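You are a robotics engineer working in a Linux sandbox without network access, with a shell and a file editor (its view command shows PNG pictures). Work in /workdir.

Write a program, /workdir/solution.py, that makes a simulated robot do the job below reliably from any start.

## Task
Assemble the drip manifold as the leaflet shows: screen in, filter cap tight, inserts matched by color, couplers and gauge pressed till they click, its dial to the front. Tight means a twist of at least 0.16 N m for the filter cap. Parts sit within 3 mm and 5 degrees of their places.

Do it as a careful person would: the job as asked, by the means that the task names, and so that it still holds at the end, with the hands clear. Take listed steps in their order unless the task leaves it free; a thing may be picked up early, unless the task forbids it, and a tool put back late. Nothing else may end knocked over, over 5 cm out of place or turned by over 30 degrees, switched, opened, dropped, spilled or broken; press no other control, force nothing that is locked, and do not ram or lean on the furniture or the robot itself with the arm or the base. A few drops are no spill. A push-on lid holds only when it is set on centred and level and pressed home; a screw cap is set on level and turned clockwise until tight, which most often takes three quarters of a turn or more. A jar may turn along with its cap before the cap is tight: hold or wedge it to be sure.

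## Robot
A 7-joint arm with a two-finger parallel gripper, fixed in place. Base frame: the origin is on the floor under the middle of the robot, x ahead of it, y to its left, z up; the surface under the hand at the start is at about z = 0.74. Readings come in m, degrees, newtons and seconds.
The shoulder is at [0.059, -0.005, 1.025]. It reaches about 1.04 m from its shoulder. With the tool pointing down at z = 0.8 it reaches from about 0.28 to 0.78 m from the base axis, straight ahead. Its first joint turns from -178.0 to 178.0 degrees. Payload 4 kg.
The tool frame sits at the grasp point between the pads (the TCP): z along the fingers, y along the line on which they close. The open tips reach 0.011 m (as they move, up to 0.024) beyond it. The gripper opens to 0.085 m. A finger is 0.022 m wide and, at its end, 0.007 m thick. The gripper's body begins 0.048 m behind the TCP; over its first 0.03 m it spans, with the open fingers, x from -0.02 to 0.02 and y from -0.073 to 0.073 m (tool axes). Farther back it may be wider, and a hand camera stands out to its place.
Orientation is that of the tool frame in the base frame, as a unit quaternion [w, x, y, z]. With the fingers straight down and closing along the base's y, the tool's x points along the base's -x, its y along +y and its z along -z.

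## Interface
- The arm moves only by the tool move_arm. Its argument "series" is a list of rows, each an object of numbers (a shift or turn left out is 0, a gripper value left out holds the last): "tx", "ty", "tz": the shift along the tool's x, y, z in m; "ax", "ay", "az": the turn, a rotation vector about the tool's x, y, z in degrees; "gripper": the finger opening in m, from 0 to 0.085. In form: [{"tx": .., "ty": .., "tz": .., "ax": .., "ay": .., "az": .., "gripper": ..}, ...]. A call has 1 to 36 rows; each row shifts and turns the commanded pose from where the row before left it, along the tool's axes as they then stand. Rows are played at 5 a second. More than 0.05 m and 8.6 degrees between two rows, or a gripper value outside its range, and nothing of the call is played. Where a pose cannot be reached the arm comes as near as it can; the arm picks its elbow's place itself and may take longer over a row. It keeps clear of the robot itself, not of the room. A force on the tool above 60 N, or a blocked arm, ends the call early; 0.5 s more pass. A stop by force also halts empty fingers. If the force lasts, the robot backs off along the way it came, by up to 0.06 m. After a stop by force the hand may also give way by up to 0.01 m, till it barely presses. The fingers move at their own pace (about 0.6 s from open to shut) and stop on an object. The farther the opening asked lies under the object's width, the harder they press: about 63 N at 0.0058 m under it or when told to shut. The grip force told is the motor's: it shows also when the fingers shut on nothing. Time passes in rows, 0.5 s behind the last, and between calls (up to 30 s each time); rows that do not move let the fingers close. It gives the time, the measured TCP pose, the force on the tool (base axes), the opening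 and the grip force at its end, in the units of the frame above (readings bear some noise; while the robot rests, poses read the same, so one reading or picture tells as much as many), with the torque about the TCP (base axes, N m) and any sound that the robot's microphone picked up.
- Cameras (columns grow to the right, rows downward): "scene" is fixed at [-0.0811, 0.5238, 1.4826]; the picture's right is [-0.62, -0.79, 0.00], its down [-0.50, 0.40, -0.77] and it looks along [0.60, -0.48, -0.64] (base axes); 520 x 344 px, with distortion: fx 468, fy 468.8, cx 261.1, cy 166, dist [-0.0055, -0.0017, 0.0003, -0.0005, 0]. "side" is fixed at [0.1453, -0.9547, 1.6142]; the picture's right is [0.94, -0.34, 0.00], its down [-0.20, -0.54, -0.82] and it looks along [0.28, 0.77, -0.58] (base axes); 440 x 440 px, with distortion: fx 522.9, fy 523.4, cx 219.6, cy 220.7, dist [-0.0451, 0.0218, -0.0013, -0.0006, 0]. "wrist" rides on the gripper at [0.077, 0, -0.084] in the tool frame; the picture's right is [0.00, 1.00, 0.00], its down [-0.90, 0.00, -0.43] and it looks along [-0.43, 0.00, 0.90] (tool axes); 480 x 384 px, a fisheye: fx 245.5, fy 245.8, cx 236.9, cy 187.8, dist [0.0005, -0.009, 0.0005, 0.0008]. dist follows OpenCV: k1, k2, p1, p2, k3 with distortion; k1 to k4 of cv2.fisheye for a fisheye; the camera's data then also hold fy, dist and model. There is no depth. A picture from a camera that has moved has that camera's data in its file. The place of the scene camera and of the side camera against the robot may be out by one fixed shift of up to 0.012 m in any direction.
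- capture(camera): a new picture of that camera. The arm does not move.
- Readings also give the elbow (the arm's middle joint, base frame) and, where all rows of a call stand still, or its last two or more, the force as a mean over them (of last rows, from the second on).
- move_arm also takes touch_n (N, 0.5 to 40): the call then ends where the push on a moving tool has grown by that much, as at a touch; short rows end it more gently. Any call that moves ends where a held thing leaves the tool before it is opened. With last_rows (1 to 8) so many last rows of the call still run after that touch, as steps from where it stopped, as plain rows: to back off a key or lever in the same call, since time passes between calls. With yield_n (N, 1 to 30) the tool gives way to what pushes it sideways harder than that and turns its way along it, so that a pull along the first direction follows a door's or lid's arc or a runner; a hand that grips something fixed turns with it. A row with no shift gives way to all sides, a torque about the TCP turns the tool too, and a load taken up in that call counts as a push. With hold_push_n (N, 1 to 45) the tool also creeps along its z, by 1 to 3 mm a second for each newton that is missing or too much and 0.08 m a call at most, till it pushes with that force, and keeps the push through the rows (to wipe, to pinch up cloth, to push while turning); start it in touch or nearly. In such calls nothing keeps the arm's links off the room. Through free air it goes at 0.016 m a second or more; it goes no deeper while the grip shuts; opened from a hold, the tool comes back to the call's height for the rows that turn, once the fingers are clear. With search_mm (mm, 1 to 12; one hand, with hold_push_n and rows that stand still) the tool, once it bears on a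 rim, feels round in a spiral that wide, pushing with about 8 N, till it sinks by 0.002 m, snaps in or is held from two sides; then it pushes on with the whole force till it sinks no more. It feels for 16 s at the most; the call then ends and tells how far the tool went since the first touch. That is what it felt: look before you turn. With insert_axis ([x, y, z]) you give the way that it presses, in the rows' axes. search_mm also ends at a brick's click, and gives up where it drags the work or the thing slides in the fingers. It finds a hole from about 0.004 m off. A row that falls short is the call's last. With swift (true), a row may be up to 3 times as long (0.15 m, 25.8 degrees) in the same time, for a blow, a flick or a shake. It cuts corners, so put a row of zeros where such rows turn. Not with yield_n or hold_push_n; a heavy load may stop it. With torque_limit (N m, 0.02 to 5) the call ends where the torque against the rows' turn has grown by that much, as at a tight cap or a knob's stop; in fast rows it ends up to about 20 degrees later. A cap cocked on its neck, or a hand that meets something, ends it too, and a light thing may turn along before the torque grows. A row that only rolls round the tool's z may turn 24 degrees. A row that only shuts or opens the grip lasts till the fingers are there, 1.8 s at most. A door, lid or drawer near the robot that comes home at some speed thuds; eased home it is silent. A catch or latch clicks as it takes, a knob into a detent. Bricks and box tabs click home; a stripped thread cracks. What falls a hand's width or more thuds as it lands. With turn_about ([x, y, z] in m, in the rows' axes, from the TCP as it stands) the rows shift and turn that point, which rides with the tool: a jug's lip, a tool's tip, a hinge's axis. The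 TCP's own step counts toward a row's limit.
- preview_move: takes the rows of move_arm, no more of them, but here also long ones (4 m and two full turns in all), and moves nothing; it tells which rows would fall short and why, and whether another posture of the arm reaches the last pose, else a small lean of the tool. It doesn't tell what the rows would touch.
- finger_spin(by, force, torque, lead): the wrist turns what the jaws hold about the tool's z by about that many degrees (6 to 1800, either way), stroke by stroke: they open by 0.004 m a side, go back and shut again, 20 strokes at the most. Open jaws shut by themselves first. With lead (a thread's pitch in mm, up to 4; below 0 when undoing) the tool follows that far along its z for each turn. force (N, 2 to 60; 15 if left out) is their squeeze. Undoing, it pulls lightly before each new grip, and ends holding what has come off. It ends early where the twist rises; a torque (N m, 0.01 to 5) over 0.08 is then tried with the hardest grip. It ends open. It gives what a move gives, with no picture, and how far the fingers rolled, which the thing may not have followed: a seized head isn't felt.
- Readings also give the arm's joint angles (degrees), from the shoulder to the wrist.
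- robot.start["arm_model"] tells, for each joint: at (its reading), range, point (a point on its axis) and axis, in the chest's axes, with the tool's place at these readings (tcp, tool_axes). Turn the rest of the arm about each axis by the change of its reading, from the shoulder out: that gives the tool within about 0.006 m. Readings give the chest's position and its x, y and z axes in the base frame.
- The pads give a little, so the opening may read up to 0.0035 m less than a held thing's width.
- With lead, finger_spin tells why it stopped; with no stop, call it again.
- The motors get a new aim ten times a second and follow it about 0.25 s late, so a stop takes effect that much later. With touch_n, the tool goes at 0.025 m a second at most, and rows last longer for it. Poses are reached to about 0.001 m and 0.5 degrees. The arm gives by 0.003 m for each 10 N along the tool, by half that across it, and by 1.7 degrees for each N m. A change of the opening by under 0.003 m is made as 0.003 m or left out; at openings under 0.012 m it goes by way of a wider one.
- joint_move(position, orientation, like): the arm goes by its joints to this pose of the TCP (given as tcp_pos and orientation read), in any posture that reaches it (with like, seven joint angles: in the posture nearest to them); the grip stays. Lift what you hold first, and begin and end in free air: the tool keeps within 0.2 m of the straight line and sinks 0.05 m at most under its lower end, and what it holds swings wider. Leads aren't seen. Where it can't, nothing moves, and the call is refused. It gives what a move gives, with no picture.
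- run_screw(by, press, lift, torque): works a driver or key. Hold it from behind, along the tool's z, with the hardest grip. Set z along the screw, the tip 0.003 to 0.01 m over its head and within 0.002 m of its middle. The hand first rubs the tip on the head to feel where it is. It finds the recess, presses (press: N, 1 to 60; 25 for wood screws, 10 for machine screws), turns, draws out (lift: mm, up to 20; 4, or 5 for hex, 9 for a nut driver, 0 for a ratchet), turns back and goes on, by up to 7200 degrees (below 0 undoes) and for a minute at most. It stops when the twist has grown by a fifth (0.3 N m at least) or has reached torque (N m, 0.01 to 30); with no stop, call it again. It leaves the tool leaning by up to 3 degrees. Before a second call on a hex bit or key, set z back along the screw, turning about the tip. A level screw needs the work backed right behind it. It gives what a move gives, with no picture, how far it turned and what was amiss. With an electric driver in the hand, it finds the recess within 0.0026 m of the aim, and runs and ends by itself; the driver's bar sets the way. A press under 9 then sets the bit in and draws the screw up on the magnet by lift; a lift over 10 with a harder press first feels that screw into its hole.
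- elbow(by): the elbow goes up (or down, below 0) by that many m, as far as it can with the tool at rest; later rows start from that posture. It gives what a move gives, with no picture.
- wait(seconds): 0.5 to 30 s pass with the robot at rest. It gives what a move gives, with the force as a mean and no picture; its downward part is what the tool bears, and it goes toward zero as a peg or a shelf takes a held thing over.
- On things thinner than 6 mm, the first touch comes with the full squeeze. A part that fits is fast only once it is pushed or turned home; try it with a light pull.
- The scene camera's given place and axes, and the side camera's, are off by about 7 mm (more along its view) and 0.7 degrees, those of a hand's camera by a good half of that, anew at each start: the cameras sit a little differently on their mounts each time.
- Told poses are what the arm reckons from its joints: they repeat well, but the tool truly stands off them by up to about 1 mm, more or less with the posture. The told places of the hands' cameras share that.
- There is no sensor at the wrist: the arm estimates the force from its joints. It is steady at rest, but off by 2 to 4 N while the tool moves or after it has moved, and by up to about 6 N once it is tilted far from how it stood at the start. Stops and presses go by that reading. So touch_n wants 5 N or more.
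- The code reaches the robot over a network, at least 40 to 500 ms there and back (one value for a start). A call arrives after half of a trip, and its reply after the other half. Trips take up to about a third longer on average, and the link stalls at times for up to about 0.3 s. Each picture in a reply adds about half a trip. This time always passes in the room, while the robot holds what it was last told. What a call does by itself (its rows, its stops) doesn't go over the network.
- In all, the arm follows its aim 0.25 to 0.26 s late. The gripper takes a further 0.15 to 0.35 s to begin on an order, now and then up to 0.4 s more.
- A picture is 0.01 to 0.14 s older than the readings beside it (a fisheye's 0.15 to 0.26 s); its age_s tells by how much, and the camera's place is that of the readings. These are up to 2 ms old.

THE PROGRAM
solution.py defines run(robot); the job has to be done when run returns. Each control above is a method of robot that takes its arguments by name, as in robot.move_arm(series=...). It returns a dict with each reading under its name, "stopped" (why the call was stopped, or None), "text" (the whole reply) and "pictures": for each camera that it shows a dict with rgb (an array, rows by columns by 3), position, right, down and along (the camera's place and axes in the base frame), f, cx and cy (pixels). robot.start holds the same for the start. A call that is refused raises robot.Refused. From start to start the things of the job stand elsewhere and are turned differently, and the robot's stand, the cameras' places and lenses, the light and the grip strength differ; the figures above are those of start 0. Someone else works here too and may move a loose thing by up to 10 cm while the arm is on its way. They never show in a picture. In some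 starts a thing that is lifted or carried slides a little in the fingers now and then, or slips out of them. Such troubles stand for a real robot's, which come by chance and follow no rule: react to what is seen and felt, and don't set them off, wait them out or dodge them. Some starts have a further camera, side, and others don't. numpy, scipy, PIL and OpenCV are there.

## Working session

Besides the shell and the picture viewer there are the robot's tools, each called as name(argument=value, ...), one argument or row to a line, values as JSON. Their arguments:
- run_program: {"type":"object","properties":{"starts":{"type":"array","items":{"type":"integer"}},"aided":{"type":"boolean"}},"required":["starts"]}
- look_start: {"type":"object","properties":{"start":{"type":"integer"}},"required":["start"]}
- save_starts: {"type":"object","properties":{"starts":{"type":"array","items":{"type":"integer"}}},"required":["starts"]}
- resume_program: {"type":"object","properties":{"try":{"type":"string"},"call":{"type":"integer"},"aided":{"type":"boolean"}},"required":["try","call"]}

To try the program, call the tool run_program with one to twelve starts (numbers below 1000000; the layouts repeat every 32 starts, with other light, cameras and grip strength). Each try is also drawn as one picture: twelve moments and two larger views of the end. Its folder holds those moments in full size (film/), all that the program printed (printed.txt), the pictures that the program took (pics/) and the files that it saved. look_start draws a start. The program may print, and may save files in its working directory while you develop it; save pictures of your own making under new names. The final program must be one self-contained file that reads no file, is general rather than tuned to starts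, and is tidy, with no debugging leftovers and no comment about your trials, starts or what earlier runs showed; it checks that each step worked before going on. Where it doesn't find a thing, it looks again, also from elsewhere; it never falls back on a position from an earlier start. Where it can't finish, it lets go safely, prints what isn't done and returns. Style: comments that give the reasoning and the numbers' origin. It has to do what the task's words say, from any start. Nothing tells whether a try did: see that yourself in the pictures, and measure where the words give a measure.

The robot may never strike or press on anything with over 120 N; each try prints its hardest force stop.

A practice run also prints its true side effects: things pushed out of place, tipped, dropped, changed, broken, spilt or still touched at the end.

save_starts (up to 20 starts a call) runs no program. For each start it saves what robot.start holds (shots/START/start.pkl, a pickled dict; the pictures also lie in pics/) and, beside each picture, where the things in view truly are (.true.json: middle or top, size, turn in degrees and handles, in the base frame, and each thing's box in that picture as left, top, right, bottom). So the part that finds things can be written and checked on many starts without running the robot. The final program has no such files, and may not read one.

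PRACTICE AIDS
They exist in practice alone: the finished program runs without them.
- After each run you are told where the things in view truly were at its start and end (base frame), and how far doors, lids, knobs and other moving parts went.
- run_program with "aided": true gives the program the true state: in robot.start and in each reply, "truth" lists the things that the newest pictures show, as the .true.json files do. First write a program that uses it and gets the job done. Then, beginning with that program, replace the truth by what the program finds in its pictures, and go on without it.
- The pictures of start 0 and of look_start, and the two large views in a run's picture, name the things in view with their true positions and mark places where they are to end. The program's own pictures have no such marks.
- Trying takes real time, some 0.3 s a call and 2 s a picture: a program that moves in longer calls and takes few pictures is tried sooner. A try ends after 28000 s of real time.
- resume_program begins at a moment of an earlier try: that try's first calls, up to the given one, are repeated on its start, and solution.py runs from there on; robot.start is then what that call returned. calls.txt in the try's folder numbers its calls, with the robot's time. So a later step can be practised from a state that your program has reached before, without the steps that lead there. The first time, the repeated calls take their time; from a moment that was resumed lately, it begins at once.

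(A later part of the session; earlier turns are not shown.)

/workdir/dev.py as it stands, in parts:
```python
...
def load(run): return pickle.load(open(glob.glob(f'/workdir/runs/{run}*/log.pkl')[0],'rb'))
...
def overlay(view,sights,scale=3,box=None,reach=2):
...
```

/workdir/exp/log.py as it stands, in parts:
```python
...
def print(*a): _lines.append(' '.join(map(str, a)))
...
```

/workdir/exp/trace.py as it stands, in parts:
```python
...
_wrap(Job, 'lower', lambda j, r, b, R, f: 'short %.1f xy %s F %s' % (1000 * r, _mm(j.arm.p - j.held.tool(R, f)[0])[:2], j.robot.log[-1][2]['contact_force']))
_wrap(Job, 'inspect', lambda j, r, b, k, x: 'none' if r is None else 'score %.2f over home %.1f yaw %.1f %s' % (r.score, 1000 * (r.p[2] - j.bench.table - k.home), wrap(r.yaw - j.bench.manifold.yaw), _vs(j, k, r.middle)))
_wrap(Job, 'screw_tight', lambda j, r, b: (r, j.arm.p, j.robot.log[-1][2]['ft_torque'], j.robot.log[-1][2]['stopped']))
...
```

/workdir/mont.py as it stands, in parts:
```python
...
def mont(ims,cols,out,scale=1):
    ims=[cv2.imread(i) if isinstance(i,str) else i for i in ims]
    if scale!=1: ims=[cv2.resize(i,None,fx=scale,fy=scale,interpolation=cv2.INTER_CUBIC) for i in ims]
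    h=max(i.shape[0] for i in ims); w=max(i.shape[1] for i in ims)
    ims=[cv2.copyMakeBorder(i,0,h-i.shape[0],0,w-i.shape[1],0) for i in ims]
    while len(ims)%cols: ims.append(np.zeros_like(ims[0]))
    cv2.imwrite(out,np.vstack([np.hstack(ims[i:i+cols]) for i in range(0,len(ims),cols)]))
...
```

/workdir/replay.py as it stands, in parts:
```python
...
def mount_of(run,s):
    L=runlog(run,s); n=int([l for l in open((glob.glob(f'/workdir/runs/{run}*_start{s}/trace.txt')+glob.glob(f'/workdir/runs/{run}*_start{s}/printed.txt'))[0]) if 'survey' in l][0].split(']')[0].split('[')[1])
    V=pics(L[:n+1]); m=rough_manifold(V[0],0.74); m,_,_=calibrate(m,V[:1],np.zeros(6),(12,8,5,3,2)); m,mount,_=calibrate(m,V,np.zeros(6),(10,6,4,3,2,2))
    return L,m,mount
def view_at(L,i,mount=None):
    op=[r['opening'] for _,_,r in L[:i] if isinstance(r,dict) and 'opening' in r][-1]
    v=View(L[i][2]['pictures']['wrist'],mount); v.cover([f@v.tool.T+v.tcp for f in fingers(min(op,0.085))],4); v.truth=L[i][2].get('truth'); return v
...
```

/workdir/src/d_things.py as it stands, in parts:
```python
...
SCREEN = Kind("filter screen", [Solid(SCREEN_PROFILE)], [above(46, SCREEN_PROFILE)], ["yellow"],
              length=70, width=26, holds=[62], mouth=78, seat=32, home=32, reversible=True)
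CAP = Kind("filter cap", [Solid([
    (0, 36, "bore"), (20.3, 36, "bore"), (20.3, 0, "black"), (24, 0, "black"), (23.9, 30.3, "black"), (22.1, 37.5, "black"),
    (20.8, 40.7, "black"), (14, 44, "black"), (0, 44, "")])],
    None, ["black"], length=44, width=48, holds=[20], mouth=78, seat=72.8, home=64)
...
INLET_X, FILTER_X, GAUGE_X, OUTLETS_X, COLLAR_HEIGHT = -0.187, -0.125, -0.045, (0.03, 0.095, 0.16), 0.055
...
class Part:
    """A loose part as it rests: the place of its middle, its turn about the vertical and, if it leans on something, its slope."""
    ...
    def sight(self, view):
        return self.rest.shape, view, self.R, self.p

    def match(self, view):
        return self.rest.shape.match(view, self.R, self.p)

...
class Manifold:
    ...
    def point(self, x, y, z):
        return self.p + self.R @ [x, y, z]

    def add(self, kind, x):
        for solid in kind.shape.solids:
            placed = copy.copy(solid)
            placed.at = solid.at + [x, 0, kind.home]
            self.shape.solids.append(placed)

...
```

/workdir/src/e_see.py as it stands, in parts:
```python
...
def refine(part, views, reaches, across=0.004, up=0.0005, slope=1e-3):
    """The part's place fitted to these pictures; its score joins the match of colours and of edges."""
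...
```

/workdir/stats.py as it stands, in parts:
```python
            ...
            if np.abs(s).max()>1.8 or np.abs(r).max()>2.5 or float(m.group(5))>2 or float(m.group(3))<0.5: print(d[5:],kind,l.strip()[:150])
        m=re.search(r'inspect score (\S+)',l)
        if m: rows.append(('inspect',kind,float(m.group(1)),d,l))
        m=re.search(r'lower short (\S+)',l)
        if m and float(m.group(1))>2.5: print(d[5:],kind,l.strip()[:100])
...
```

run_program(
  starts=[34,38,42,49,35,37],
  aided=true,
)

```text
start 34: the program ran to its end; ended at 874 s after 381 calls; force stops 0; side effects: none; picture: runs/023_start34/film.png
truly, at the start (base frame, m): filter screen middle [0.541, 0.429, 0.775], turned 55.0 degrees; red flow insert middle [0.7, -0.032, 0.761], turned -90.0 degrees; green flow insert middle [0.608, -0.032, 0.761], turned -90.0 degrees; blue flow insert middle [0.654, -0.032, 0.761], turned -90.0 degrees; filter cap middle [0.699, 0.517, 0.762], turned -87.0 degrees; pressure gauge middle [0.752, -0.032, 0.781], turned -90.0 degrees; hose coupler middle [0.54, -0.109, 0.768], turned -83.0 degrees; hose coupler middle [0.644, -0.117, 0.756], turned 127.0 degrees; hose coupler middle [0.752, -0.128, 0.756], turned 177.0 degrees; drip manifold middle [0.64, 0.24, 0.779], turned -90.0 degrees
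truly, at the end (base frame, m): filter screen middle [0.64, 0.365, 0.807], turned 41.0 degrees; red flow insert middle [0.641, 0.21, 0.816], turned -111.0 degrees; green flow insert middle [0.641, 0.145, 0.816], turned -75.0 degrees; blue flow insert middle [0.641, 0.08, 0.816], turned -75.0 degrees; filter cap middle [0.64, 0.365, 0.826], turned -100.0 degrees; pressure gauge middle [0.64, 0.285, 0.828], turned -89.0 degrees; hose coupler middle [0.64, 0.21, 0.826], turned -54.0 degrees; hose coupler middle [0.64, 0.145, 0.826], turned -178.0 degrees; hose coupler middle [0.64, 0.08, 0.826], turned -126.0 degrees; drip manifold middle [0.64, 0.24, 0.779], turned -90.0 degrees; leaflet middle [0.967, 0.148, 0.873], turned -100.0 degrees; parts holder middle [0.68, -0.031, 0.751], turned -91.0 degrees
 9 fitted
calls 382 pics 65 cpu 104

start 38: the program ran to its end; ended at 702 s after 340 calls; force stops 0; side effects: none; picture: runs/023_start38/film.png
truly, at the start (base frame, m): filter screen middle [0.458, -0.226, 0.775], turned -106.0 degrees; red flow insert middle [0.24, -0.645, 0.761], turned -142.0 degrees; green flow insert middle [0.184, -0.572, 0.761], turned -142.0 degrees; blue flow insert middle [0.212, -0.609, 0.761], turned -142.0 degrees; filter cap middle [0.647, -0.272, 0.762], turned -135.0 degrees; pressure gauge middle [0.272, -0.686, 0.781], turned -142.0 degrees; hose coupler middle [0.133, -0.501, 0.768], turned -145.0 degrees; hose coupler middle [0.144, -0.684, 0.756], turned 133.0 degrees; hose coupler middle [0.259, -0.762, 0.768], turned -138.0 degrees; parts holder middle [0.228, -0.629, 0.751], turned -142.0 degrees
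truly, at the end (base frame, m): filter screen middle [0.498, -0.335, 0.807], turned -121.0 degrees; red flow insert middle [0.389, -0.446, 0.816], turned -128.0 degrees; green flow insert middle [0.343, -0.491, 0.816], turned -128.0 degrees; blue flow insert middle [0.297, -0.538, 0.816], turned -126.0 degrees; filter cap middle [0.499, -0.336, 0.826], turned -148.0 degrees; pressure gauge middle [0.442, -0.393, 0.828], turned -133.0 degrees; hose coupler middle [0.389, -0.446, 0.826], turned -130.0 degrees; hose coupler middle [0.343, -0.492, 0.826], turned 135.0 degrees; hose coupler middle [0.297, -0.537, 0.826], turned -63.0 degrees; drip manifold middle [0.41, -0.424, 0.779], turned -135.0 degrees; leaflet middle [0.568, -0.673, 0.873], turned -139.0 degrees; parts holder middle [0.228, -0.629, 0.751], turned -142.0 degrees
 9 fitted
calls 341 pics 57 cpu 78

start 42: the program ran to its end; ended at 873 s after 374 calls; force stops 0; side effects: none; picture: runs/023_start42/film.png
truly, at the start (base frame, m): filter screen middle [0.453, 0.309, 0.775], turned -94.0 degrees; red flow insert middle [0.593, -0.132, 0.761], turned -90.0 degrees; green flow insert middle [0.501, -0.132, 0.761], turned -90.0 degrees; blue flow insert middle [0.547, -0.132, 0.761], turned -90.0 degrees; filter cap middle [0.643, 0.4, 0.762], turned -85.0 degrees; pressure gauge middle [0.645, -0.132, 0.781], turned -90.0 degrees; hose coupler middle [0.515, -0.212, 0.768], turned -98.0 degrees; hose coupler middle [0.718, -0.127, 0.768], turned -85.0 degrees; hose coupler middle [0.698, -0.208, 0.756], turned 16.0 degrees
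truly, at the end (base frame, m): filter screen middle [0.59, 0.265, 0.807], turned -109.0 degrees; red flow insert middle [0.591, 0.11, 0.816], turned -60.0 degrees; green flow insert middle [0.59, 0.045, 0.816], turned -75.0 degrees; blue flow insert middle [0.59, -0.02, 0.816], turned -74.0 degrees; filter cap middle [0.59, 0.265, 0.826], turned -74.0 degrees; pressure gauge middle [0.59, 0.185, 0.828], turned -90.0 degrees; hose coupler middle [0.59, 0.11, 0.826], turned -54.0 degrees; hose coupler middle [0.59, -0.02, 0.826], turned -99.0 degrees; hose coupler middle [0.59, 0.045, 0.826], turned -180.0 degrees; drip manifold middle [0.59, 0.14, 0.779], turned -90.0 degrees; leaflet middle [0.906, 0.047, 0.873], turned -105.0 degrees; parts holder middle [0.572, -0.132, 0.751], turned -90.0 degrees
the hose coupler is not where it was 9 fitted
calls 375 pics 67 cpu 113

start 49: the program ran to its end; ended at 786 s after 332 calls; force stops 0; side effects: none; picture: runs/023_start49/film.png
truly, at the start (base frame, m): filter screen middle [0.416, 0.375, 0.775], turned 112.0 degrees; red flow insert middle [0.667, -0.024, 0.761], turned -81.0 degrees; green flow insert middle [0.576, -0.038, 0.761], turned -81.0 degrees; blue flow insert middle [0.622, -0.031, 0.761], turned -81.0 degrees; filter cap middle [0.568, 0.543, 0.762], turned -97.0 degrees; pressure gauge middle [0.719, -0.016, 0.781], turned -81.0 degrees; hose coupler middle [0.38, -0.078, 0.768], turned -73.0 degrees; hose coupler middle [0.543, -0.153, 0.768], turned -100.0 degrees; hose coupler middle [0.637, -0.16, 0.768], turned -112.0 degrees; parts holder middle [0.647, -0.027, 0.751], turned -81.0 degrees
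truly, at the end (base frame, m): filter screen middle [0.54, 0.365, 0.807], turned 97.0 degrees; red flow insert middle [0.54, 0.21, 0.816], turned -49.0 degrees; green flow insert middle [0.54, 0.146, 0.816], turned -65.0 degrees; blue flow insert middle [0.54, 0.081, 0.816], turned -65.0 degrees; filter cap middle [0.54, 0.365, 0.826], turned -112.0 degrees; pressure gauge middle [0.54, 0.285, 0.828], turned -91.0 degrees; hose coupler middle [0.54, 0.21, 0.826], turned -28.0 degrees; hose coupler middle [0.54, 0.145, 0.826], turned -24.0 degrees; hose coupler middle [0.54, 0.08, 0.826], turned -23.0 degrees; drip manifold middle [0.54, 0.24, 0.779], turned -90.0 degrees; leaflet middle [0.866, 0.177, 0.873], turned -91.0 degrees; parts holder middle [0.647, -0.027, 0.751], turned -81.0 degrees
the hose coupler is not where it was 9 fitted
calls 333 pics 59 cpu 82

start 35: the program ran to its end; ended at 710 s after 352 calls; force stops 0; side effects: none; picture: runs/023_start35/film.png
truly, at the start (base frame, m): filter screen middle [0.469, 0.442, 0.775], turned -102.0 degrees; red flow insert middle [0.649, -0.023, 0.761], turned -86.0 degrees; green flow insert middle [0.557, -0.029, 0.761], turned -86.0 degrees; blue flow insert middle [0.603, -0.026, 0.761], turned -86.0 degrees; filter cap middle [0.636, 0.556, 0.762], turned -120.0 degrees; pressure gauge middle [0.701, -0.02, 0.781], turned -86.0 degrees; hose coupler middle [0.464, -0.037, 0.768], turned -77.0 degrees; hose coupler middle [0.536, -0.114, 0.768], turned -61.0 degrees; hose coupler middle [0.665, -0.131, 0.756], turned -115.0 degrees; drip manifold middle [0.59, 0.24, 0.779], turned -90.0 degrees
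truly, at the end (base frame, m): filter screen middle [0.59, 0.365, 0.807], turned -116.0 degrees; red flow insert middle [0.59, 0.21, 0.816], turned -70.0 degrees; green flow insert middle [0.59, 0.145, 0.816], turned -71.0 degrees; blue flow insert middle [0.59, 0.08, 0.816], turned -71.0 degrees; filter cap middle [0.59, 0.365, 0.826], turned -132.0 degrees; pressure gauge middle [0.59, 0.285, 0.828], turned -89.0 degrees; hose coupler middle [0.59, 0.21, 0.826], turned -60.0 degrees; hose coupler middle [0.59, 0.145, 0.826], turned 15.0 degrees; hose coupler middle [0.59, 0.08, 0.826], turned -166.0 degrees; drip manifold middle [0.59, 0.24, 0.779], turned -90.0 degrees; leaflet middle [0.893, 0.159, 0.873], turned -76.0 degrees; parts holder middle [0.628, -0.024, 0.751], turned -86.0 degrees
 9 fitted
calls 353 pics 58 cpu 81

start 37: the program ran to its end; ended at 668 s after 316 calls; force stops 0; side effects: none; picture: runs/023_start37/film.png
truly, at the start (base frame, m): filter screen middle [0.491, 0.408, 0.775], turned -4.0 degrees; red flow insert middle [0.67, -0.123, 0.761], turned -92.0 degrees; green flow insert middle [0.578, -0.12, 0.761], turned -92.0 degrees; blue flow insert middle [0.624, -0.122, 0.761], turned -92.0 degrees; filter cap middle [0.616, 0.402, 0.762], turned -80.0 degrees; pressure gauge middle [0.722, -0.125, 0.781], turned -92.0 degrees; hose coupler middle [0.463, -0.158, 0.768], turned -77.0 degrees; hose coupler middle [0.628, -0.238, 0.756], turned -128.0 degrees; hose coupler middle [0.742, -0.237, 0.768], turned -111.0 degrees; parts holder middle [0.65, -0.123, 0.751], turned -92.0 degrees; drip manifold middle [0.59, 0.14, 0.779], turned -90.0 degrees
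truly, at the end (base frame, m): filter screen middle [0.59, 0.266, 0.807], turned -19.0 degrees; red flow insert middle [0.59, 0.11, 0.816], turned -61.0 degrees; green flow insert middle [0.59, 0.045, 0.816], turned -75.0 degrees; blue flow insert middle [0.59, -0.02, 0.816], turned -76.0 degrees; filter cap middle [0.59, 0.265, 0.826], turned -76.0 degrees; pressure gauge middle [0.59, 0.185, 0.828], turned -89.0 degrees; hose coupler middle [0.59, 0.11, 0.826], turned -48.0 degrees; hose coupler middle [0.59, 0.045, 0.826], turned 164.0 degrees; hose coupler middle [0.59, -0.02, 0.826], turned -51.0 degrees; drip manifold middle [0.59, 0.14, 0.779], turned -90.0 degrees; leaflet middle [0.906, 0.029, 0.873], turned -77.0 degrees; parts holder middle [0.65, -0.122, 0.751], turned -92.0 degrees
 9 fitted
calls 317 pics 54 cpu 81
```

View /workdir/runs/023_start34/film.png

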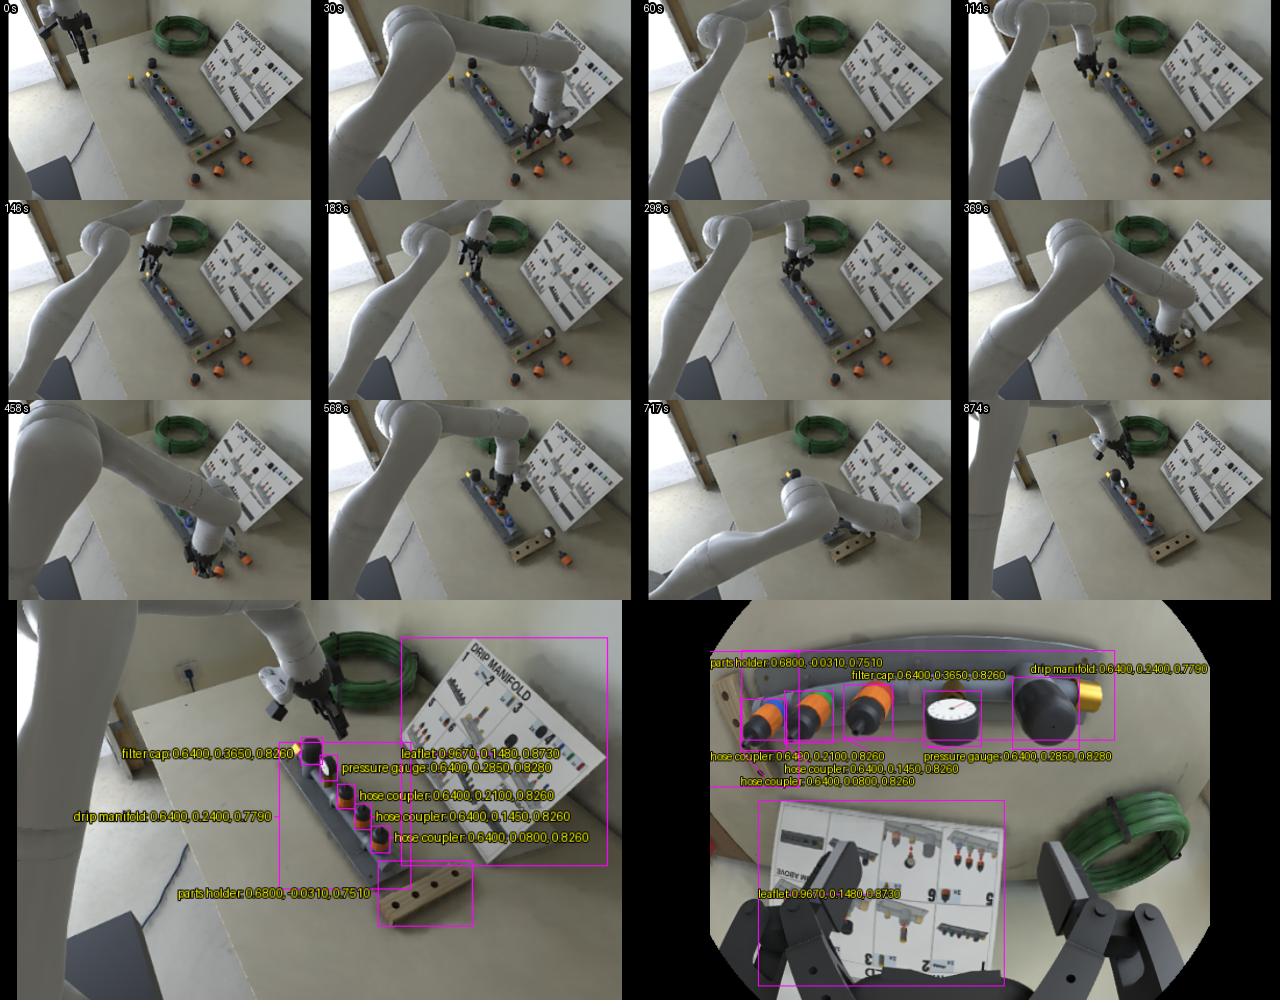

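```bash
cd /workdir; for s in 34 38 42 49 35 37; do echo "== $s"; grep -E "lower|push|screw_tight|inspect|REFUSED|stopped" runs/023_start$s/trace.txt | awk '{$1="";print}' | cut -c1-110 | grep -E "lower|inspect|screw|REFUSED|stopped|N snap" | sed -E 's/ vs truth.*//; s/ F \[.*//; s/moved .*//' | tr '\n' ';' | sed 's/lower short/L/g; s/inspect score/I/g; s/over home/h/g; s/push /P/g; s/ N snap //g; s/  */ /g; s/xy \[[^]]*\]//g' ; echo; done
```

```text
== 34
 L 0.8 ; P12False ; I 0.74 h 0.5 yaw 0.0; L 1.1 ; I 0.58 h 1.1 yaw 0.0; finger_spin ['stopped: the twist at the wrist rose to the torque asked for']; screw_tight (True, array([0.6407, 0.3652, 0.8454]), [0.2, 0.01, 0.1], 'the twist at the wrist rose to the tor; I 0.75 h -0.2 yaw 0.0; L -2.9 ; P12False ; I 0.77 h -0.4 yaw 0.0; L -3.0 ; P12False ; I 0.62 h -0.4 yaw 0.0; L -3.4 ; P12False ; I 0.63 h -0.2 yaw 0.0; L -0.3 ; P20False ; P32True ; I 0.56 h -0.1 yaw -0.0; L -0.6 ; I 0.79 h 1.0 yaw 0.0; P20False ; P32True ; I 0.78 h 0.0 yaw 0.0; L 3.2 ; L -2.4 ; I 0.80 h 1.0 yaw 0.0; P20False ; P32True ; I 0.77 h 0.1 yaw 0.0; L -1.5 ; I 0.77 h 1.1 yaw -0.1; P20False ; P32True ; I 0.72 h -0.1 yaw 0.8;
== 38
 L 1.3 ; P12False ; I 0.70 h 0.8 yaw 0.0; L 0.4 ; finger_spin ['stopped: the twist at the wrist rose to the torque asked for']; screw_tight (True, array([ 0.4988, -0.3365, 0.841 ]), [0.02, 0.3, 0.17], 'the twist at the wrist rose to the ; I 0.80 h 0.6 yaw -0.0; L -3.0 ; P12False ; I 0.64 h -0.5 yaw 0.0; L -2.8 ; P12False ; I 0.60 h -0.3 yaw 0.0; L -4.0 ; P12False ; I 0.64 h -0.4 yaw -0.0; L -0.9 ; P20False ; P32False ; P44True ; I 0.51 h -0.4 yaw -0.0; L -1.0 ; I 0.75 h 0.6 yaw 0.0; P20False ; P32True ; I 0.69 h -0.3 yaw 0.0; L -0.1 ; I 0.73 h 0.7 yaw 0.0; P20False ; P32True ; I 0.70 h -0.2 yaw -0.0; L -1.6 ; I 0.68 h 1.1 yaw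 1.8; P20False ; P32True ; I 0.69 h -0.1 yaw 2.2;
== 42
 L -0.1 ; P12False ; I 0.72 h -0.1 yaw 0.0; L 1.0 ; I 0.67 h 1.1 yaw 0.0; finger_spin ['stopped: the twist at the wrist rose to the torque asked for']; screw_tight (True, array([0.5905, 0.2644, 0.8452]), [0.07, 0.03, 0.07], 'the twist at the wrist rose to the t; I 0.80 h 0.4 yaw -0.0; L -2.8 ; P12False ; I 0.78 h -0.3 yaw 0.0; L -2.6 ; P12False ; I 0.59 h 0.1 yaw 0.0; L -2.9 ; P12False ; I 0.64 h 0.0 yaw 0.0; L -0.1 ; P20False ; P32True ; I 0.67 h -0.1 yaw -0.0; L -0.6 ; inspect none; L 0.5 ; I 0.79 h 1.1 yaw 0.0; P20False ; P32True ; I 0.73 h -0.0 yaw 0.0; L 0.0 ; P20False ; P32False ; P44True ; I 0.75 h 0.1 yaw 0.0; L 13.1 ; move_arm ['stopped in row 10: it sank and bears again, or is held from two sides; the commanded pose is now t; P10False ; P20True ; I 0.76 h -0.1 yaw -0.2;
== 49
 L 0.6 ; P12False ; I 0.76 h -0.8 yaw 0.0; L 0.7 ; I 0.65 h 0.5 yaw 0.0; finger_spin ['stopped: the twist at the wrist rose to the torque asked for']; screw_tight (True, array([0.5391, 0.3654, 0.842 ]), [-0.34, 0.07, 0.16], 'the twist at the wrist rose to the ; I 0.79 h 0.6 yaw 0.0; L -2.7 ; P12False ; I 0.70 h -0.3 yaw 0.0; L -2.3 ; P12False ; I 0.62 h -0.2 yaw 0.0; L -3.2 ; P12False ; I 0.63 h -0.2 yaw 0.0; L -0.5 ; P20False ; P32False ; P44True ; I 0.61 h -0.3 yaw -0.0; L -0.7 ; P20False ; P32True ; I 0.73 h -0.2 yaw 0.0; inspect none; L -0.1 ; P20False ; P32True ; I 0.73 h -0.0 yaw 0.0; L -0.9 ; P20False ; P32True ; I 0.74 h 0.0 yaw -0.8;
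== 35
 L 0.4 ; P12False ; I 0.76 h 0.6 yaw 0.0; L -0.5 ; I 0.67 h 9.1 yaw 0.0; finger_spin ['stopped: the twist at the wrist rose to the torque asked for']; screw_tight (True, array([0.5896, 0.3653, 0.8411]), [-0.15, 0.01, -0.14], 'the twist at the wrist rose to the; I 0.68 h -0.4 yaw -0.0; L -2.9 ; P12False ; I 0.73 h 0.2 yaw 0.0; L -3.6 ; P12False ; I 0.61 h 0.0 yaw 0.0; L -3.2 ; P12False ; I 0.75 h -0.2 yaw 0.0; L -0.4 ; P20False ; P32True ; I 0.58 h -0.2 yaw -0.0; L -0.0 ; P20False ; P32False ; P44True ; I 0.77 h -0.1 yaw 0.0; L -0.2 ; I 0.79 h 1.0 yaw 0.0; P20False ; P32False ; P44False ; P53False ; I 0.82 h 1.1 yaw 0.0; L 0.1 ; P20False ; P32True ; I 0.75 h -0.1 yaw 0.0; L -1.1 ; P20False ; P32True ; I 0.73 h -0.1 yaw 1.0;
== 37
 L 0.3 ; P12False ; I 0.63 h -0.1 yaw 0.0; L 0.7 ; finger_spin ['stopped: the twist at the wrist rose to the torque asked for']; screw_tight (True, array([0.5903, 0.2651, 0.8403]), [-0.16, 0.1, -0.06], 'the twist at the wrist rose to the ; I 0.79 h 0.5 yaw -0.0; L 3.9 ; move_arm ['stopped in row 10: it sank and bears again, or is held from two sides; the commanded pose is now t; P10False ; P12False ; I 0.73 h -0.3 yaw 0.0; L -4.3 ; P12False ; I 0.56 h -0.3 yaw 0.0; L -3.7 ; P12False ; I 0.65 h 0.1 yaw -0.0; L -0.3 ; P20False ; P32True ; I 0.56 h -0.3 yaw -0.0; L -0.8 ; I 0.77 h 0.6 yaw 0.0; P20False ; P32True ; I 0.75 h -0.2 yaw 0.0; L 0.1 ; I 0.78 h 1.0 yaw 0.0; P20False ; P32True ; I 0.79 h 0.0 yaw -0.0; L -0.6 ; P20True ; I 0.76 h -0.1 yaw 1.0;
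```

```bash
cd /workdir; for s in 34 42 49 35; do grep -B3 -A6 -m1 "find filter cap" runs/023_start$s/trace.txt >/dev/null; awk '/find filter cap/{f=1} f{print} /filter cap fitted/{exit}' runs/023_start$s/trace.txt | grep -E "inspect|confirm|take" | cut -c1-170; echo; done; awk '/find hose coupler/{n++} n==3{print} /find pressure/{exit}' runs/023_start35/trace.txt | cut -c1-200
```

```text
    [66] confirm filter cap score 0.68 (agree 0.78) moved [-0.6 -0.3 -0.2] vs truth [ 0.2  1.1 -1. ] tilt 0 yaw -87.0
    [70] confirm filter cap score 0.73 (agree 0.76) moved [ 0.1 -0.3  0.3] vs truth [ 0.3  0.8 -0.7] tilt 0 yaw -87.0
    [71] take t30 r0 lean 30 open 0.0488 off [-0.3  0.  -0.2] q [37 67 -1 51 -5 33 12]
    [85] inspect score 0.58 over home 1.1 yaw 0.0 vs truth [ 0.6  0.4 -8.4] tilt 0 yaw -104.0
    [89] confirm filter cap score 0.68 (agree 0.72) moved [0.2 0.4 8.1] vs truth [ 0.8  0.7 -0.3] tilt 0 yaw -104.0
    [93] confirm filter cap score 0.66 (agree 0.71) moved [0.9 0.9 1.1] vs truth [1.7 1.6 0.8] tilt 0 yaw -104.0
    [95] take t0 r0 lean 0 open 0.0477 off [0.2 0.  0.4] q [32 62 -2 39  2 79 12]
    [105] inspect score 0.75 over home -0.2 yaw 0.0 vs truth [ 0.7  0.4 -0.7] tilt 0 yaw -100.0

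    [64] confirm filter cap score 0.72 (agree 0.81) moved [-0.4 -0.3 -0.1] vs truth [ 0.6 -0.6 -0.1] tilt 0 yaw -85.0
    [68] confirm filter cap score 0.65 (agree 0.67) moved [0.3 0.4 0.5] vs truth [ 1.  -0.2  0.4] tilt 0 yaw -85.0
    [69] take t10 r-0 lean 10 open 0.0481 off [-0.   0.   0.1] q [35 62  0 55  0 53 -5]
    [81] inspect score 0.67 over home 1.1 yaw 0.0 vs truth [ 0.7 -0.5 -7.9] tilt 0 yaw -78.0
    [86] confirm filter cap score 0.72 (agree 0.76) moved [ 0.  -0.1  7.7] vs truth [ 0.7 -0.7 -0.2] tilt 0 yaw -78.0
    [90] confirm filter cap score 0.84 (agree 0.85) moved [0.9 0.4 1.1] vs truth [ 1.6 -0.3  1. ] tilt 0 yaw -78.0
    [92] take t0 r-0 lean 0 open 0.0464 off [-0.1  0.   0.2] q [26 49 -1 66  1 64  3]
    [102] inspect score 0.80 over home 0.4 yaw -0.0 vs truth [ 0.5 -0.5  0.4] tilt 0 yaw -74.0

    [67] confirm filter cap score 0.70 (agree 0.78) moved [ 0.1 -0.5 -0.1] vs truth [ 0.   0.6 -1. ] tilt 0 yaw -97.0
    [71] confirm filter cap score 0.73 (agree 0.77) moved [-0.2 -0.5  0.3] vs truth [-0.2  0.1 -0.7] tilt 0 yaw -97.0
    [73] take t10 r-0 lean 10 open 0.0467 off [0.1 0.  0.2] q [46 67 -2 43  2 60 -2]
    [85] inspect score 0.65 over home 0.5 yaw 0.0 vs truth [-0.3  0.8 -8.9] tilt 0 yaw -114.0
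    [90] confirm filter cap score 0.76 (agree 0.81) moved [0.2 0.  9. ] vs truth [-0.   0.9  0. ] tilt 0 yaw -114.0
    [94] confirm filter cap score 0.87 (agree 0.88) moved [ 0.5 -0.   0.5] vs truth [0.5 0.9 0.5] tilt 0 yaw -114.0
    [95] take t0 r0 lean 0 open 0.0464 off [ 0.3  0.  -0.1] q [37 50 -1 64  1 65 -8]
    [103] inspect score 0.79 over home 0.6 yaw 0.0 vs truth [-0.3  0.7  0.1] tilt 0 yaw -112.0

    [66] confirm filter cap score 0.64 (agree 0.72) moved [-0.8 -0.9 -0.3] vs truth [-1.9  0.7 -0.8] tilt 0 yaw -120.0
    [70] confirm filter cap score 0.77 (agree 0.83) moved [ 0.2 -0.4 -0.5] vs truth [-1.8  0.3 -1.2] tilt 0 yaw -120.0
    [72] take t20 r0 lean 20 open 0.0487 off [-0.7  0.   0.2] q [44 69  0 41  0 50  1]
    [84] inspect score 0.67 over home 9.1 yaw 0.0 vs truth [-0.7  0.7 -0.1] tilt 0 yaw -134.0
    [89] confirm filter cap score 0.76 (agree 0.81) moved [-0.1  0.1 -0.1] vs truth [-0.8  0.8 -0.2] tilt 0 yaw -134.0
    [93] confirm filter cap score 0.86 (agree 0.87) moved [0.1 0.3 0.4] vs truth [-0.7  1.1  0.1] tilt 0 yaw -134.0
    [94] take t0 r-0 lean 0 open 0.0487 off [-0.3  0.   0.1] q [34 56 -2 54  1 70 -5]
    [102] inspect score 0.68 over home -0.4 yaw -0.0 vs truth [-1.1  0.8 -0.7] tilt 0 yaw -132.0

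    [238] find hose coupler at [ 0.6652 -0.1296  0.7564] (1, 65, 0, np.float64(0.89), 'vs truth [0.2 1.4 0.4] tilt 90 yaw -115.0')
    [244] confirm hose coupler score 0.80 (agree 0.86) moved [-0.3 -0.3 -0.1] vs truth [-0.1  1.1  0.3] tilt 90 yaw -115.0
    [248] confirm hose coupler score 0.84 (agree 0.90) moved [ 0.1 -0.4 -0.4] vs truth [-0.   0.7 -0.1] tilt 90 yaw -115.0
    [250] take t42 r15 lean 50 open 0.0325 off [0.5 0.  0. ] q [   2   51    1  105  107   28 -122]
    [256] look_in_hand shift [-0.8 -0.1  1.2] rot [ 0.1 -1.3 -0.1] agree 0.89 t50L r0 vs truth [-0.8  1.2 -0.4] tilt 1 yaw -166.0
      port [ 0.6 -0.1  0.4] agree 0.62
    [258] lower short -0.2 xy [-0.7  0.9] F [-0.4, -1.0, 1.9]
      port [ 0.1  0.1 -0. ] agree 0.62
    [264] inspect score 0.79 over home 1.0 yaw 0.0 vs truth [-0.2  0.9 -0.3] tilt 0 yaw -166.0
    [268] confirm hose coupler score 0.75 (agree 0.85) moved [ 0.2 -0.2  0.3] vs truth [-0.   0.7 -0. ] tilt 0 yaw -166.0
    [272] confirm hose coupler score 0.74 (agree 0.89) moved [ 0.2 -0.1  0.1] vs truth [0.2 0.6 0.1] tilt 0 yaw -166.0
    [273] take t0 r0 lean 0 open 0.0325 off [0.8 0.  0.1] q [ 10  43   2  85  -2  53 -67]
    [275] push 20 N snap False moved [ 0.2  0.5 -0.1] F [-4.7, -1.1, 19.3] -> [-0.4, -0.9, 2.1]
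    [282] push 32 N snap False moved [ 0.1 -0.6 -0.1] F [-10.4, -1.5, 31.9] -> [-1.0, -1.1, 2.6]
    [284] push 44 N snap False moved [0.4 0.1 0.1] F [-12.4, -3.1, 43.7] -> [-0.2, -1.1, 3.5]
    [287] push 53 N snap False moved [-0.4 -0.2  0.2] F [-15.5, -3.3, 48.7] -> [-0.8, -0.4, 2.0]
    [288] press_on_top False
      port [-0.  -0.  -0.3] agree 0.62
    [292] inspect score 0.82 over home 1.1 yaw 0.0 vs truth [-0.3  1.2 -0.2] tilt 0 yaw -167.0
    [296] confirm hose coupler score 0.71 (agree 0.85) moved [-0.1  0.1  0.5] vs truth [-0.4  1.3  0.3] tilt 0 yaw -167.0
    [300] confirm hose coupler score 0.85 (agree 0.95) moved [ 0.2  0.4 -0. ] vs truth [-0.2  1.7  0.2] tilt 0 yaw -167.0
    [301] take t1 r1 lean 0 open 0.0336 off [ 0.3  0.  -0.4] q [ 9 43  0 85  1 52 50]
    [305] look_in_hand shift [-0.9  0.2  0.1] rot [ 0.5 -0.3  0. ] agree 0.93 t0 r-0 vs truth [-0.4  0.3 -0.6] tilt 1 yaw -166.0
      port [-0.2 -0.1 -0.3] agree 0.73
    [307] lower short 0.1 xy [ 0.2 -0.1] F [0.7, -0.7, 2.2]
    [309] push 20 N snap False moved [ 0.3 -0.1  0. ] F [-3.4, -1.5, 19.7] -> [0.5, -0.9, 3.8]
   [315] move_arm ['heard: snap']
    [316] push 32 N snap True moved [ 0.9 -0.4 -1.3] F [-11.6, -3.0, 31.5] -> [-0.1, -0.5, 3.3]
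    [317] press_on_top True
      port [-0.1  0.2 -0.2] agree 0.62
    [321] inspect score 0.75 over home -0.1 yaw 0.0 vs truth [-0.3  1.2 -0.4] tilt 0 yaw -166.0
hose coupler fitted
    [321] find pressure gauge at [ 0.7004 -0.0182  0.7813] (0, 274, 0, np.float64(0.84), 'vs truth [0.4 1.8 0.3] tilt 0 yaw -86.0')
```

```bash
cd /workdir; cat > t.py <<'E'
import pickle,glob,numpy as np
np.set_printoptions(precision=2,suppress=True,linewidth=200)
for d in sorted(glob.glob('runs/023_*')):
    L=pickle.load(open(d+'/log.pkl','rb')); print(d)
    for i,(n,kw,r) in enumerate(L):
        if n=='move_arm' and kw.get('hold_push_n',0)>=20 and isinstance(r,dict):
            p=np.array(r['tcp_pos']); F=np.array(r['contact_force']); T=np.array(r['ft_torque']); e=p[:2]-[0.059,0]; R=np.linalg.norm(e); e/=R; t=np.array([-e[1],e[0]])
            p0=[np.array(x[2]['tcp_pos']) for x in L[:i] if isinstance(x[2],dict) and 'tcp_pos' in x[2]][-1]
            if kw['hold_push_n']>20 or 'snap' in str(r.get('heard')) or d.endswith('35'): print('  ',i,kw['hold_push_n'],'R %.2f Fr %.1f Ft %.1f Fz %.1f  Tt %.2f Tr %.2f dr %.1f'%(R,F[:2]@e,F[:2]@t,F[2],T[:2]@t,T[:2]@e,1000*(p-p0)[:2]@e),r.get('heard') or '')
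E
python3 t.py
```

```text
runs/023_start34
   202 32 R 0.62 Fr -10.4 Ft -1.5 Fz 31.8  Tt 0.21 Tr 0.35 dr -0.3 snap
   248 32 R 0.60 Fr -12.6 Ft -3.3 Fz 32.1  Tt 0.30 Tr 0.59 dr -0.7 snap
   326 32 R 0.59 Fr -13.4 Ft -2.4 Fz 31.1  Tt 0.48 Tr 0.43 dr -0.7 snap
   374 32 R 0.65 Fr -9.7 Ft -2.1 Fz 32.7  Tt 0.23 Tr 0.23 dr 0.4 snap
runs/023_start35
   194 20 R 0.57 Fr -5.0 Ft -1.0 Fz 18.8  Tt 0.06 Tr -0.17 dr 1.0 
   201 32 R 0.57 Fr -10.5 Ft 0.5 Fz 33.1  Tt 0.34 Tr -0.13 dr -0.2 snap
   223 20 R 0.55 Fr -4.7 Ft -0.3 Fz 19.1  Tt -0.03 Tr -0.09 dr 0.1 
   230 32 R 0.55 Fr -7.2 Ft -1.9 Fz 31.3  Tt 0.12 Tr 0.22 dr 2.2 
   232 44 R 0.55 Fr -16.8 Ft 1.1 Fz 44.2  Tt 0.36 Tr -0.18 dr -0.9 snap
   274 20 R 0.54 Fr -4.8 Ft -0.4 Fz 19.3  Tt 0.20 Tr -0.04 dr 0.6 
   281 32 R 0.54 Fr -10.5 Ft 0.1 Fz 31.9  Tt 0.03 Tr -0.11 dr 1.5 
   283 44 R 0.54 Fr -12.7 Ft -1.2 Fz 43.7  Tt 0.36 Tr -0.03 dr 1.2 
   285 45 R 0.54 Fr -13.9 Ft -0.9 Fz 43.7  Tt 0.11 Tr 0.21 dr 1.1 
   308 20 R 0.54 Fr -3.6 Ft -1.0 Fz 19.7  Tt 0.11 Tr -0.13 dr 0.8 
   315 32 R 0.54 Fr -11.9 Ft -1.2 Fz 31.5  Tt 0.02 Tr 0.11 dr -0.4 snap
   338 20 R 0.60 Fr -7.5 Ft -1.5 Fz 18.6  Tt 0.24 Tr -0.09 dr 1.6 
   345 32 R 0.61 Fr -10.8 Ft 0.7 Fz 31.5  Tt 0.41 Tr 0.13 dr 1.5 snap
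runs/023_start37
   190 32 R 0.54 Fr -9.5 Ft 1.0 Fz 32.2  Tt 0.33 Tr -0.19 dr -0.4 snap
   240 32 R 0.53 Fr -10.8 Ft 1.5 Fz 32.0  Tt 0.23 Tr -0.26 dr -0.3 snap
   286 32 R 0.53 Fr -10.0 Ft 1.2 Fz 31.4  Tt 0.34 Tr -0.21 dr 1.1 snap
   308 20 R 0.56 Fr -7.1 Ft 1.3 Fz 19.0  Tt -0.02 Tr -0.13 dr 0.5 snap
runs/023_start38
   188 32 R 0.56 Fr -4.7 Ft 0.1 Fz 31.2  Tt 0.32 Tr -0.09 dr 1.9 
   190 44 R 0.56 Fr -11.6 Ft 0.9 Fz 43.0  Tt 0.59 Tr -0.15 dr 0.4 snap
   238 32 R 0.57 Fr -7.8 Ft 1.1 Fz 31.8  Tt 0.35 Tr -0.19 dr -0.0 snap
   284 32 R 0.59 Fr -8.4 Ft 0.5 Fz 31.1  Tt 0.54 Tr -0.26 dr -0.2 snap
   333 32 R 0.55 Fr -8.6 Ft 1.7 Fz 32.0  Tt 0.27 Tr -0.45 dr 0.7 snap
runs/023_start42
   200 32 R 0.54 Fr -11.7 Ft -1.7 Fz 32.7  Tt 0.13 Tr 0.08 dr -0.4 snap
   307 32 R 0.53 Fr -10.0 Ft -0.9 Fz 32.6  Tt 0.14 Tr 0.24 dr 0.6 snap
   337 32 R 0.53 Fr -9.5 Ft -0.6 Fz 32.5  Tt 0.03 Tr 0.15 dr 1.7 
   339 44 R 0.53 Fr -15.4 Ft -0.6 Fz 44.3  Tt 0.26 Tr 0.32 dr -0.2 snap
   366 20 R 0.56 Fr -11.1 Ft 0.4 Fz 18.2  Tt -0.20 Tr 0.10 dr -1.8 snap
runs/023_start49
   203 32 R 0.53 Fr -5.9 Ft -1.6 Fz 32.7  Tt 0.52 Tr 0.16 dr 1.7 
   205 44 R 0.52 Fr -11.6 Ft -0.2 Fz 43.4  Tt 0.89 Tr -0.11 dr -0.8 snap
   235 32 R 0.50 Fr -7.3 Ft 0.5 Fz 31.7  Tt 0.42 Tr -0.20 dr 0.2 snap
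   295 32 R 0.49 Fr -8.9 Ft -0.3 Fz 32.3  Tt 0.37 Tr -0.16 dr -0.4 snap
   325 32 R 0.56 Fr -6.7 Ft 2.0 Fz 32.5  Tt 0.66 Tr 0.15 dr 0.9 snap
```

```bash
cd /workdir; cat > t2.py <<'E'
from replay import *
ims=[]
for s,i in ((34,85),(42,81),(49,85),(35,84),(34,105),(42,102)):
    L,m,mount=mount_of('023',s); v=view_at(L,i,mount); m.add(SCREEN,FILTER_X)
    G=[Part(CAP,CAP.in_port,m.point(FILTER_X,0,h+CAP.length/2),m.yaw) for h in np.arange(CAP.home,CAP.mouth,0.006)]
    R=[refine(g,[v],(5,3,2,2),across=0.0003,up=0.004) for g in G]
    t=[t for t in v.truth if t['name']=='filter cap'][0]['centre']
    print(s,i,t[2],[(round(1000*(r.p[2]-m.p[2]-CAP.home),1),round(r.score,2),round(r.match(v),2)) for r in R])
    if s in (34,49) and i==85:
        ims+=[overlay(v,[r.sight(v)[:1]+r.sight(v)[2:]],3,420) for r in (R[0],R[2])]
mont(ims,4,'view/cap_h.png')
E
python3 t2.py
```

```text
34 85 0.835 [(np.float64(1.7), np.float64(0.61), 0.91), (np.float64(8.7), np.float64(0.58), 0.86), (np.float64(8.6), np.float64(0.58), 0.86)]
42 81 0.835 [(np.float64(-0.2), np.float64(0.61), 0.98), (np.float64(9.3), np.float64(0.65), 0.9), (np.float64(9.4), np.float64(0.64), 0.9)]
49 85 0.835 [(np.float64(0.2), np.float64(0.58), 0.97), (np.float64(9.7), np.float64(0.55), 0.9), (np.float64(9.7), np.float64(0.56), 0.9)]
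35 84 0.835 [(np.float64(2.0), np.float64(0.61), 0.97), (np.float64(9.4), np.float64(0.62), 0.92), (np.float64(9.4), np.float64(0.63), 0.92)]
34 105 0.826 [(np.float64(-0.0), np.float64(0.75), 0.86), (np.float64(0.1), np.float64(0.74), 0.86), (np.float64(12.6), np.float64(0.22), 0.68)]
42 102 0.826 [(np.float64(0.2), np.float64(0.81), 0.91), (np.float64(0.2), np.float64(0.8), 0.91), (np.float64(9.2), np.float64(0.26), 0.77)]
```

View /workdir/view/cap_h.png

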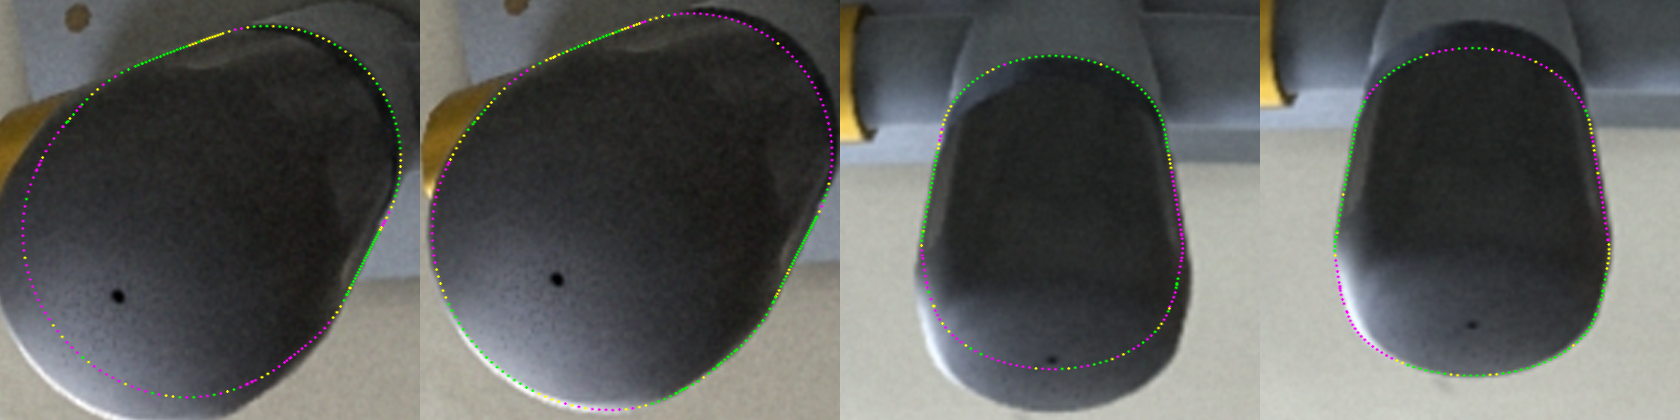

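```bash
cd /workdir; sed -n 276,286p runs/023_start35/calls.txt | cut -c1-150; cat > solution.py <<'E'
import numpy as np
from scipy.spatial.transform import Rotation
def run(robot):
    r=robot.start
    p=np.array(r['tcp_pos']); R=Rotation.from_quat(np.roll(r['orientation'],-1)).as_matrix()
    e=np.r_[p[:2]-[0.059,0],0]; e/=np.linalg.norm(e)
    print('start',p,r['contact_force'])
    for k in (0.17,0.0,0.1,0.25,0.35):
        ax=np.array([0,0,-1])-k*e; ax/=np.linalg.norm(ax)
        r=robot.move_arm(series=[{'tz':0.0}]*10,hold_push_n=32,insert_axis=(ax@R).tolist())
        print(k,'F',r['contact_force'],'T',r['ft_torque'],'d',((np.array(r['tcp_pos'])-p)*1000).round(1),r.get('heard'))
        r=robot.move_arm(series=[{'tz':0.0}]*6,hold_push_n=3,insert_axis=(ax@R).tolist())
        print('   eased',r['contact_force'],((np.array(r['tcp_pos'])-p)*1000).round(1))
E
```

```text
276 581.4 s move_arm
277 582.8 s move_arm
278 583.8 s move_arm
279 585.4 s move_arm
280 586.9 s move_arm
281 589.5 s move_arm
282 591.2 s move_arm
283 593.8 s move_arm
284 595.6 s move_arm
285 598.2 s move_arm
286 599.9 s move_arm
```

resume_program(
  try="023_start35",
  call=280,
)

```text
start 35: the program ran to its end; ended at 609 s after 10 calls; force stops 0; side effects: dm coupler2 is still touched; picture: runs/024_start35/film.png
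truly, at the start (base frame, m): filter screen middle [0.469, 0.442, 0.775], turned -102.0 degrees; red flow insert middle [0.649, -0.023, 0.761], turned -86.0 degrees; green flow insert middle [0.557, -0.029, 0.761], turned -86.0 degrees; blue flow insert middle [0.603, -0.026, 0.761], turned -86.0 degrees; filter cap middle [0.636, 0.556, 0.762], turned -120.0 degrees; pressure gauge middle [0.701, -0.02, 0.781], turned -86.0 degrees; hose coupler middle [0.464, -0.037, 0.768], turned -77.0 degrees; hose coupler middle [0.536, -0.114, 0.768], turned -61.0 degrees; hose coupler middle [0.665, -0.131, 0.756], turned -115.0 degrees; drip manifold middle [0.59, 0.24, 0.779], turned -90.0 degrees
truly, at the end (base frame, m): filter screen middle [0.59, 0.365, 0.807], turned -116.0 degrees; red flow insert middle [0.59, 0.21, 0.816], turned -70.0 degrees; green flow insert middle [0.59, 0.145, 0.816], turned -71.0 degrees; blue flow insert middle [0.59, 0.08, 0.816], turned -71.0 degrees; filter cap middle [0.59, 0.365, 0.826], turned -132.0 degrees; pressure gauge middle [0.7, -0.02, 0.781], turned -86.0 degrees; hose coupler middle [0.59, 0.21, 0.826], turned -60.0 degrees; hose coupler middle [0.59, 0.145, 0.826], turned 15.0 degrees; hose coupler middle [0.59, 0.08, 0.826], turned -166.0 degrees; parts holder middle [0.628, -0.024, 0.751], turned -86.0 degrees; drip manifold middle [0.59, 0.24, 0.779], turned -90.0 degrees; leaflet middle [0.893, 0.159, 0.873], turned -76.0 degrees
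start [0.5894 0.0804 0.8789] [-0.6, -1.3, 0.7]
0.17 F [-8.7, -0.6, 34.0] T [-0.26, 0.09, -0.18] d [-1.5 -1.1 -1.4] snap
   eased [-1.8, 1.0, 3.3] [-1.  -0.9 -1.1]
0.0 F [-11.5, -0.7, 30.6] T [-0.32, 0.23, -0.13] d [-1.1 -0.9 -1.4] None
   eased [-1.8, 1.1, 3.2] [-1.  -1.  -1.1]
0.1 F [-10.0, 0.2, 33.0] T [-0.4, 0.16, -0.11] d [-1.2 -1.  -1.3] None
   eased [-2.4, 1.4, 3.7] [-0.7 -1.  -1.1]
0.25 F [-3.4, 1.1, 34.6] T [-0.27, 0.0, -0.1] d [-1.3 -1.1 -1.3] None
   eased [-2.9, 0.9, 4.4] [-0.5 -1.  -1.1]
0.35 F [-0.5, 1.2, 34.2] T [-0.27, -0.04, -0.07] d [-1.3 -1.2 -1.3] None
   eased [-1.0, 0.8, 3.6] [-0.8 -1.2 -1.1]
```

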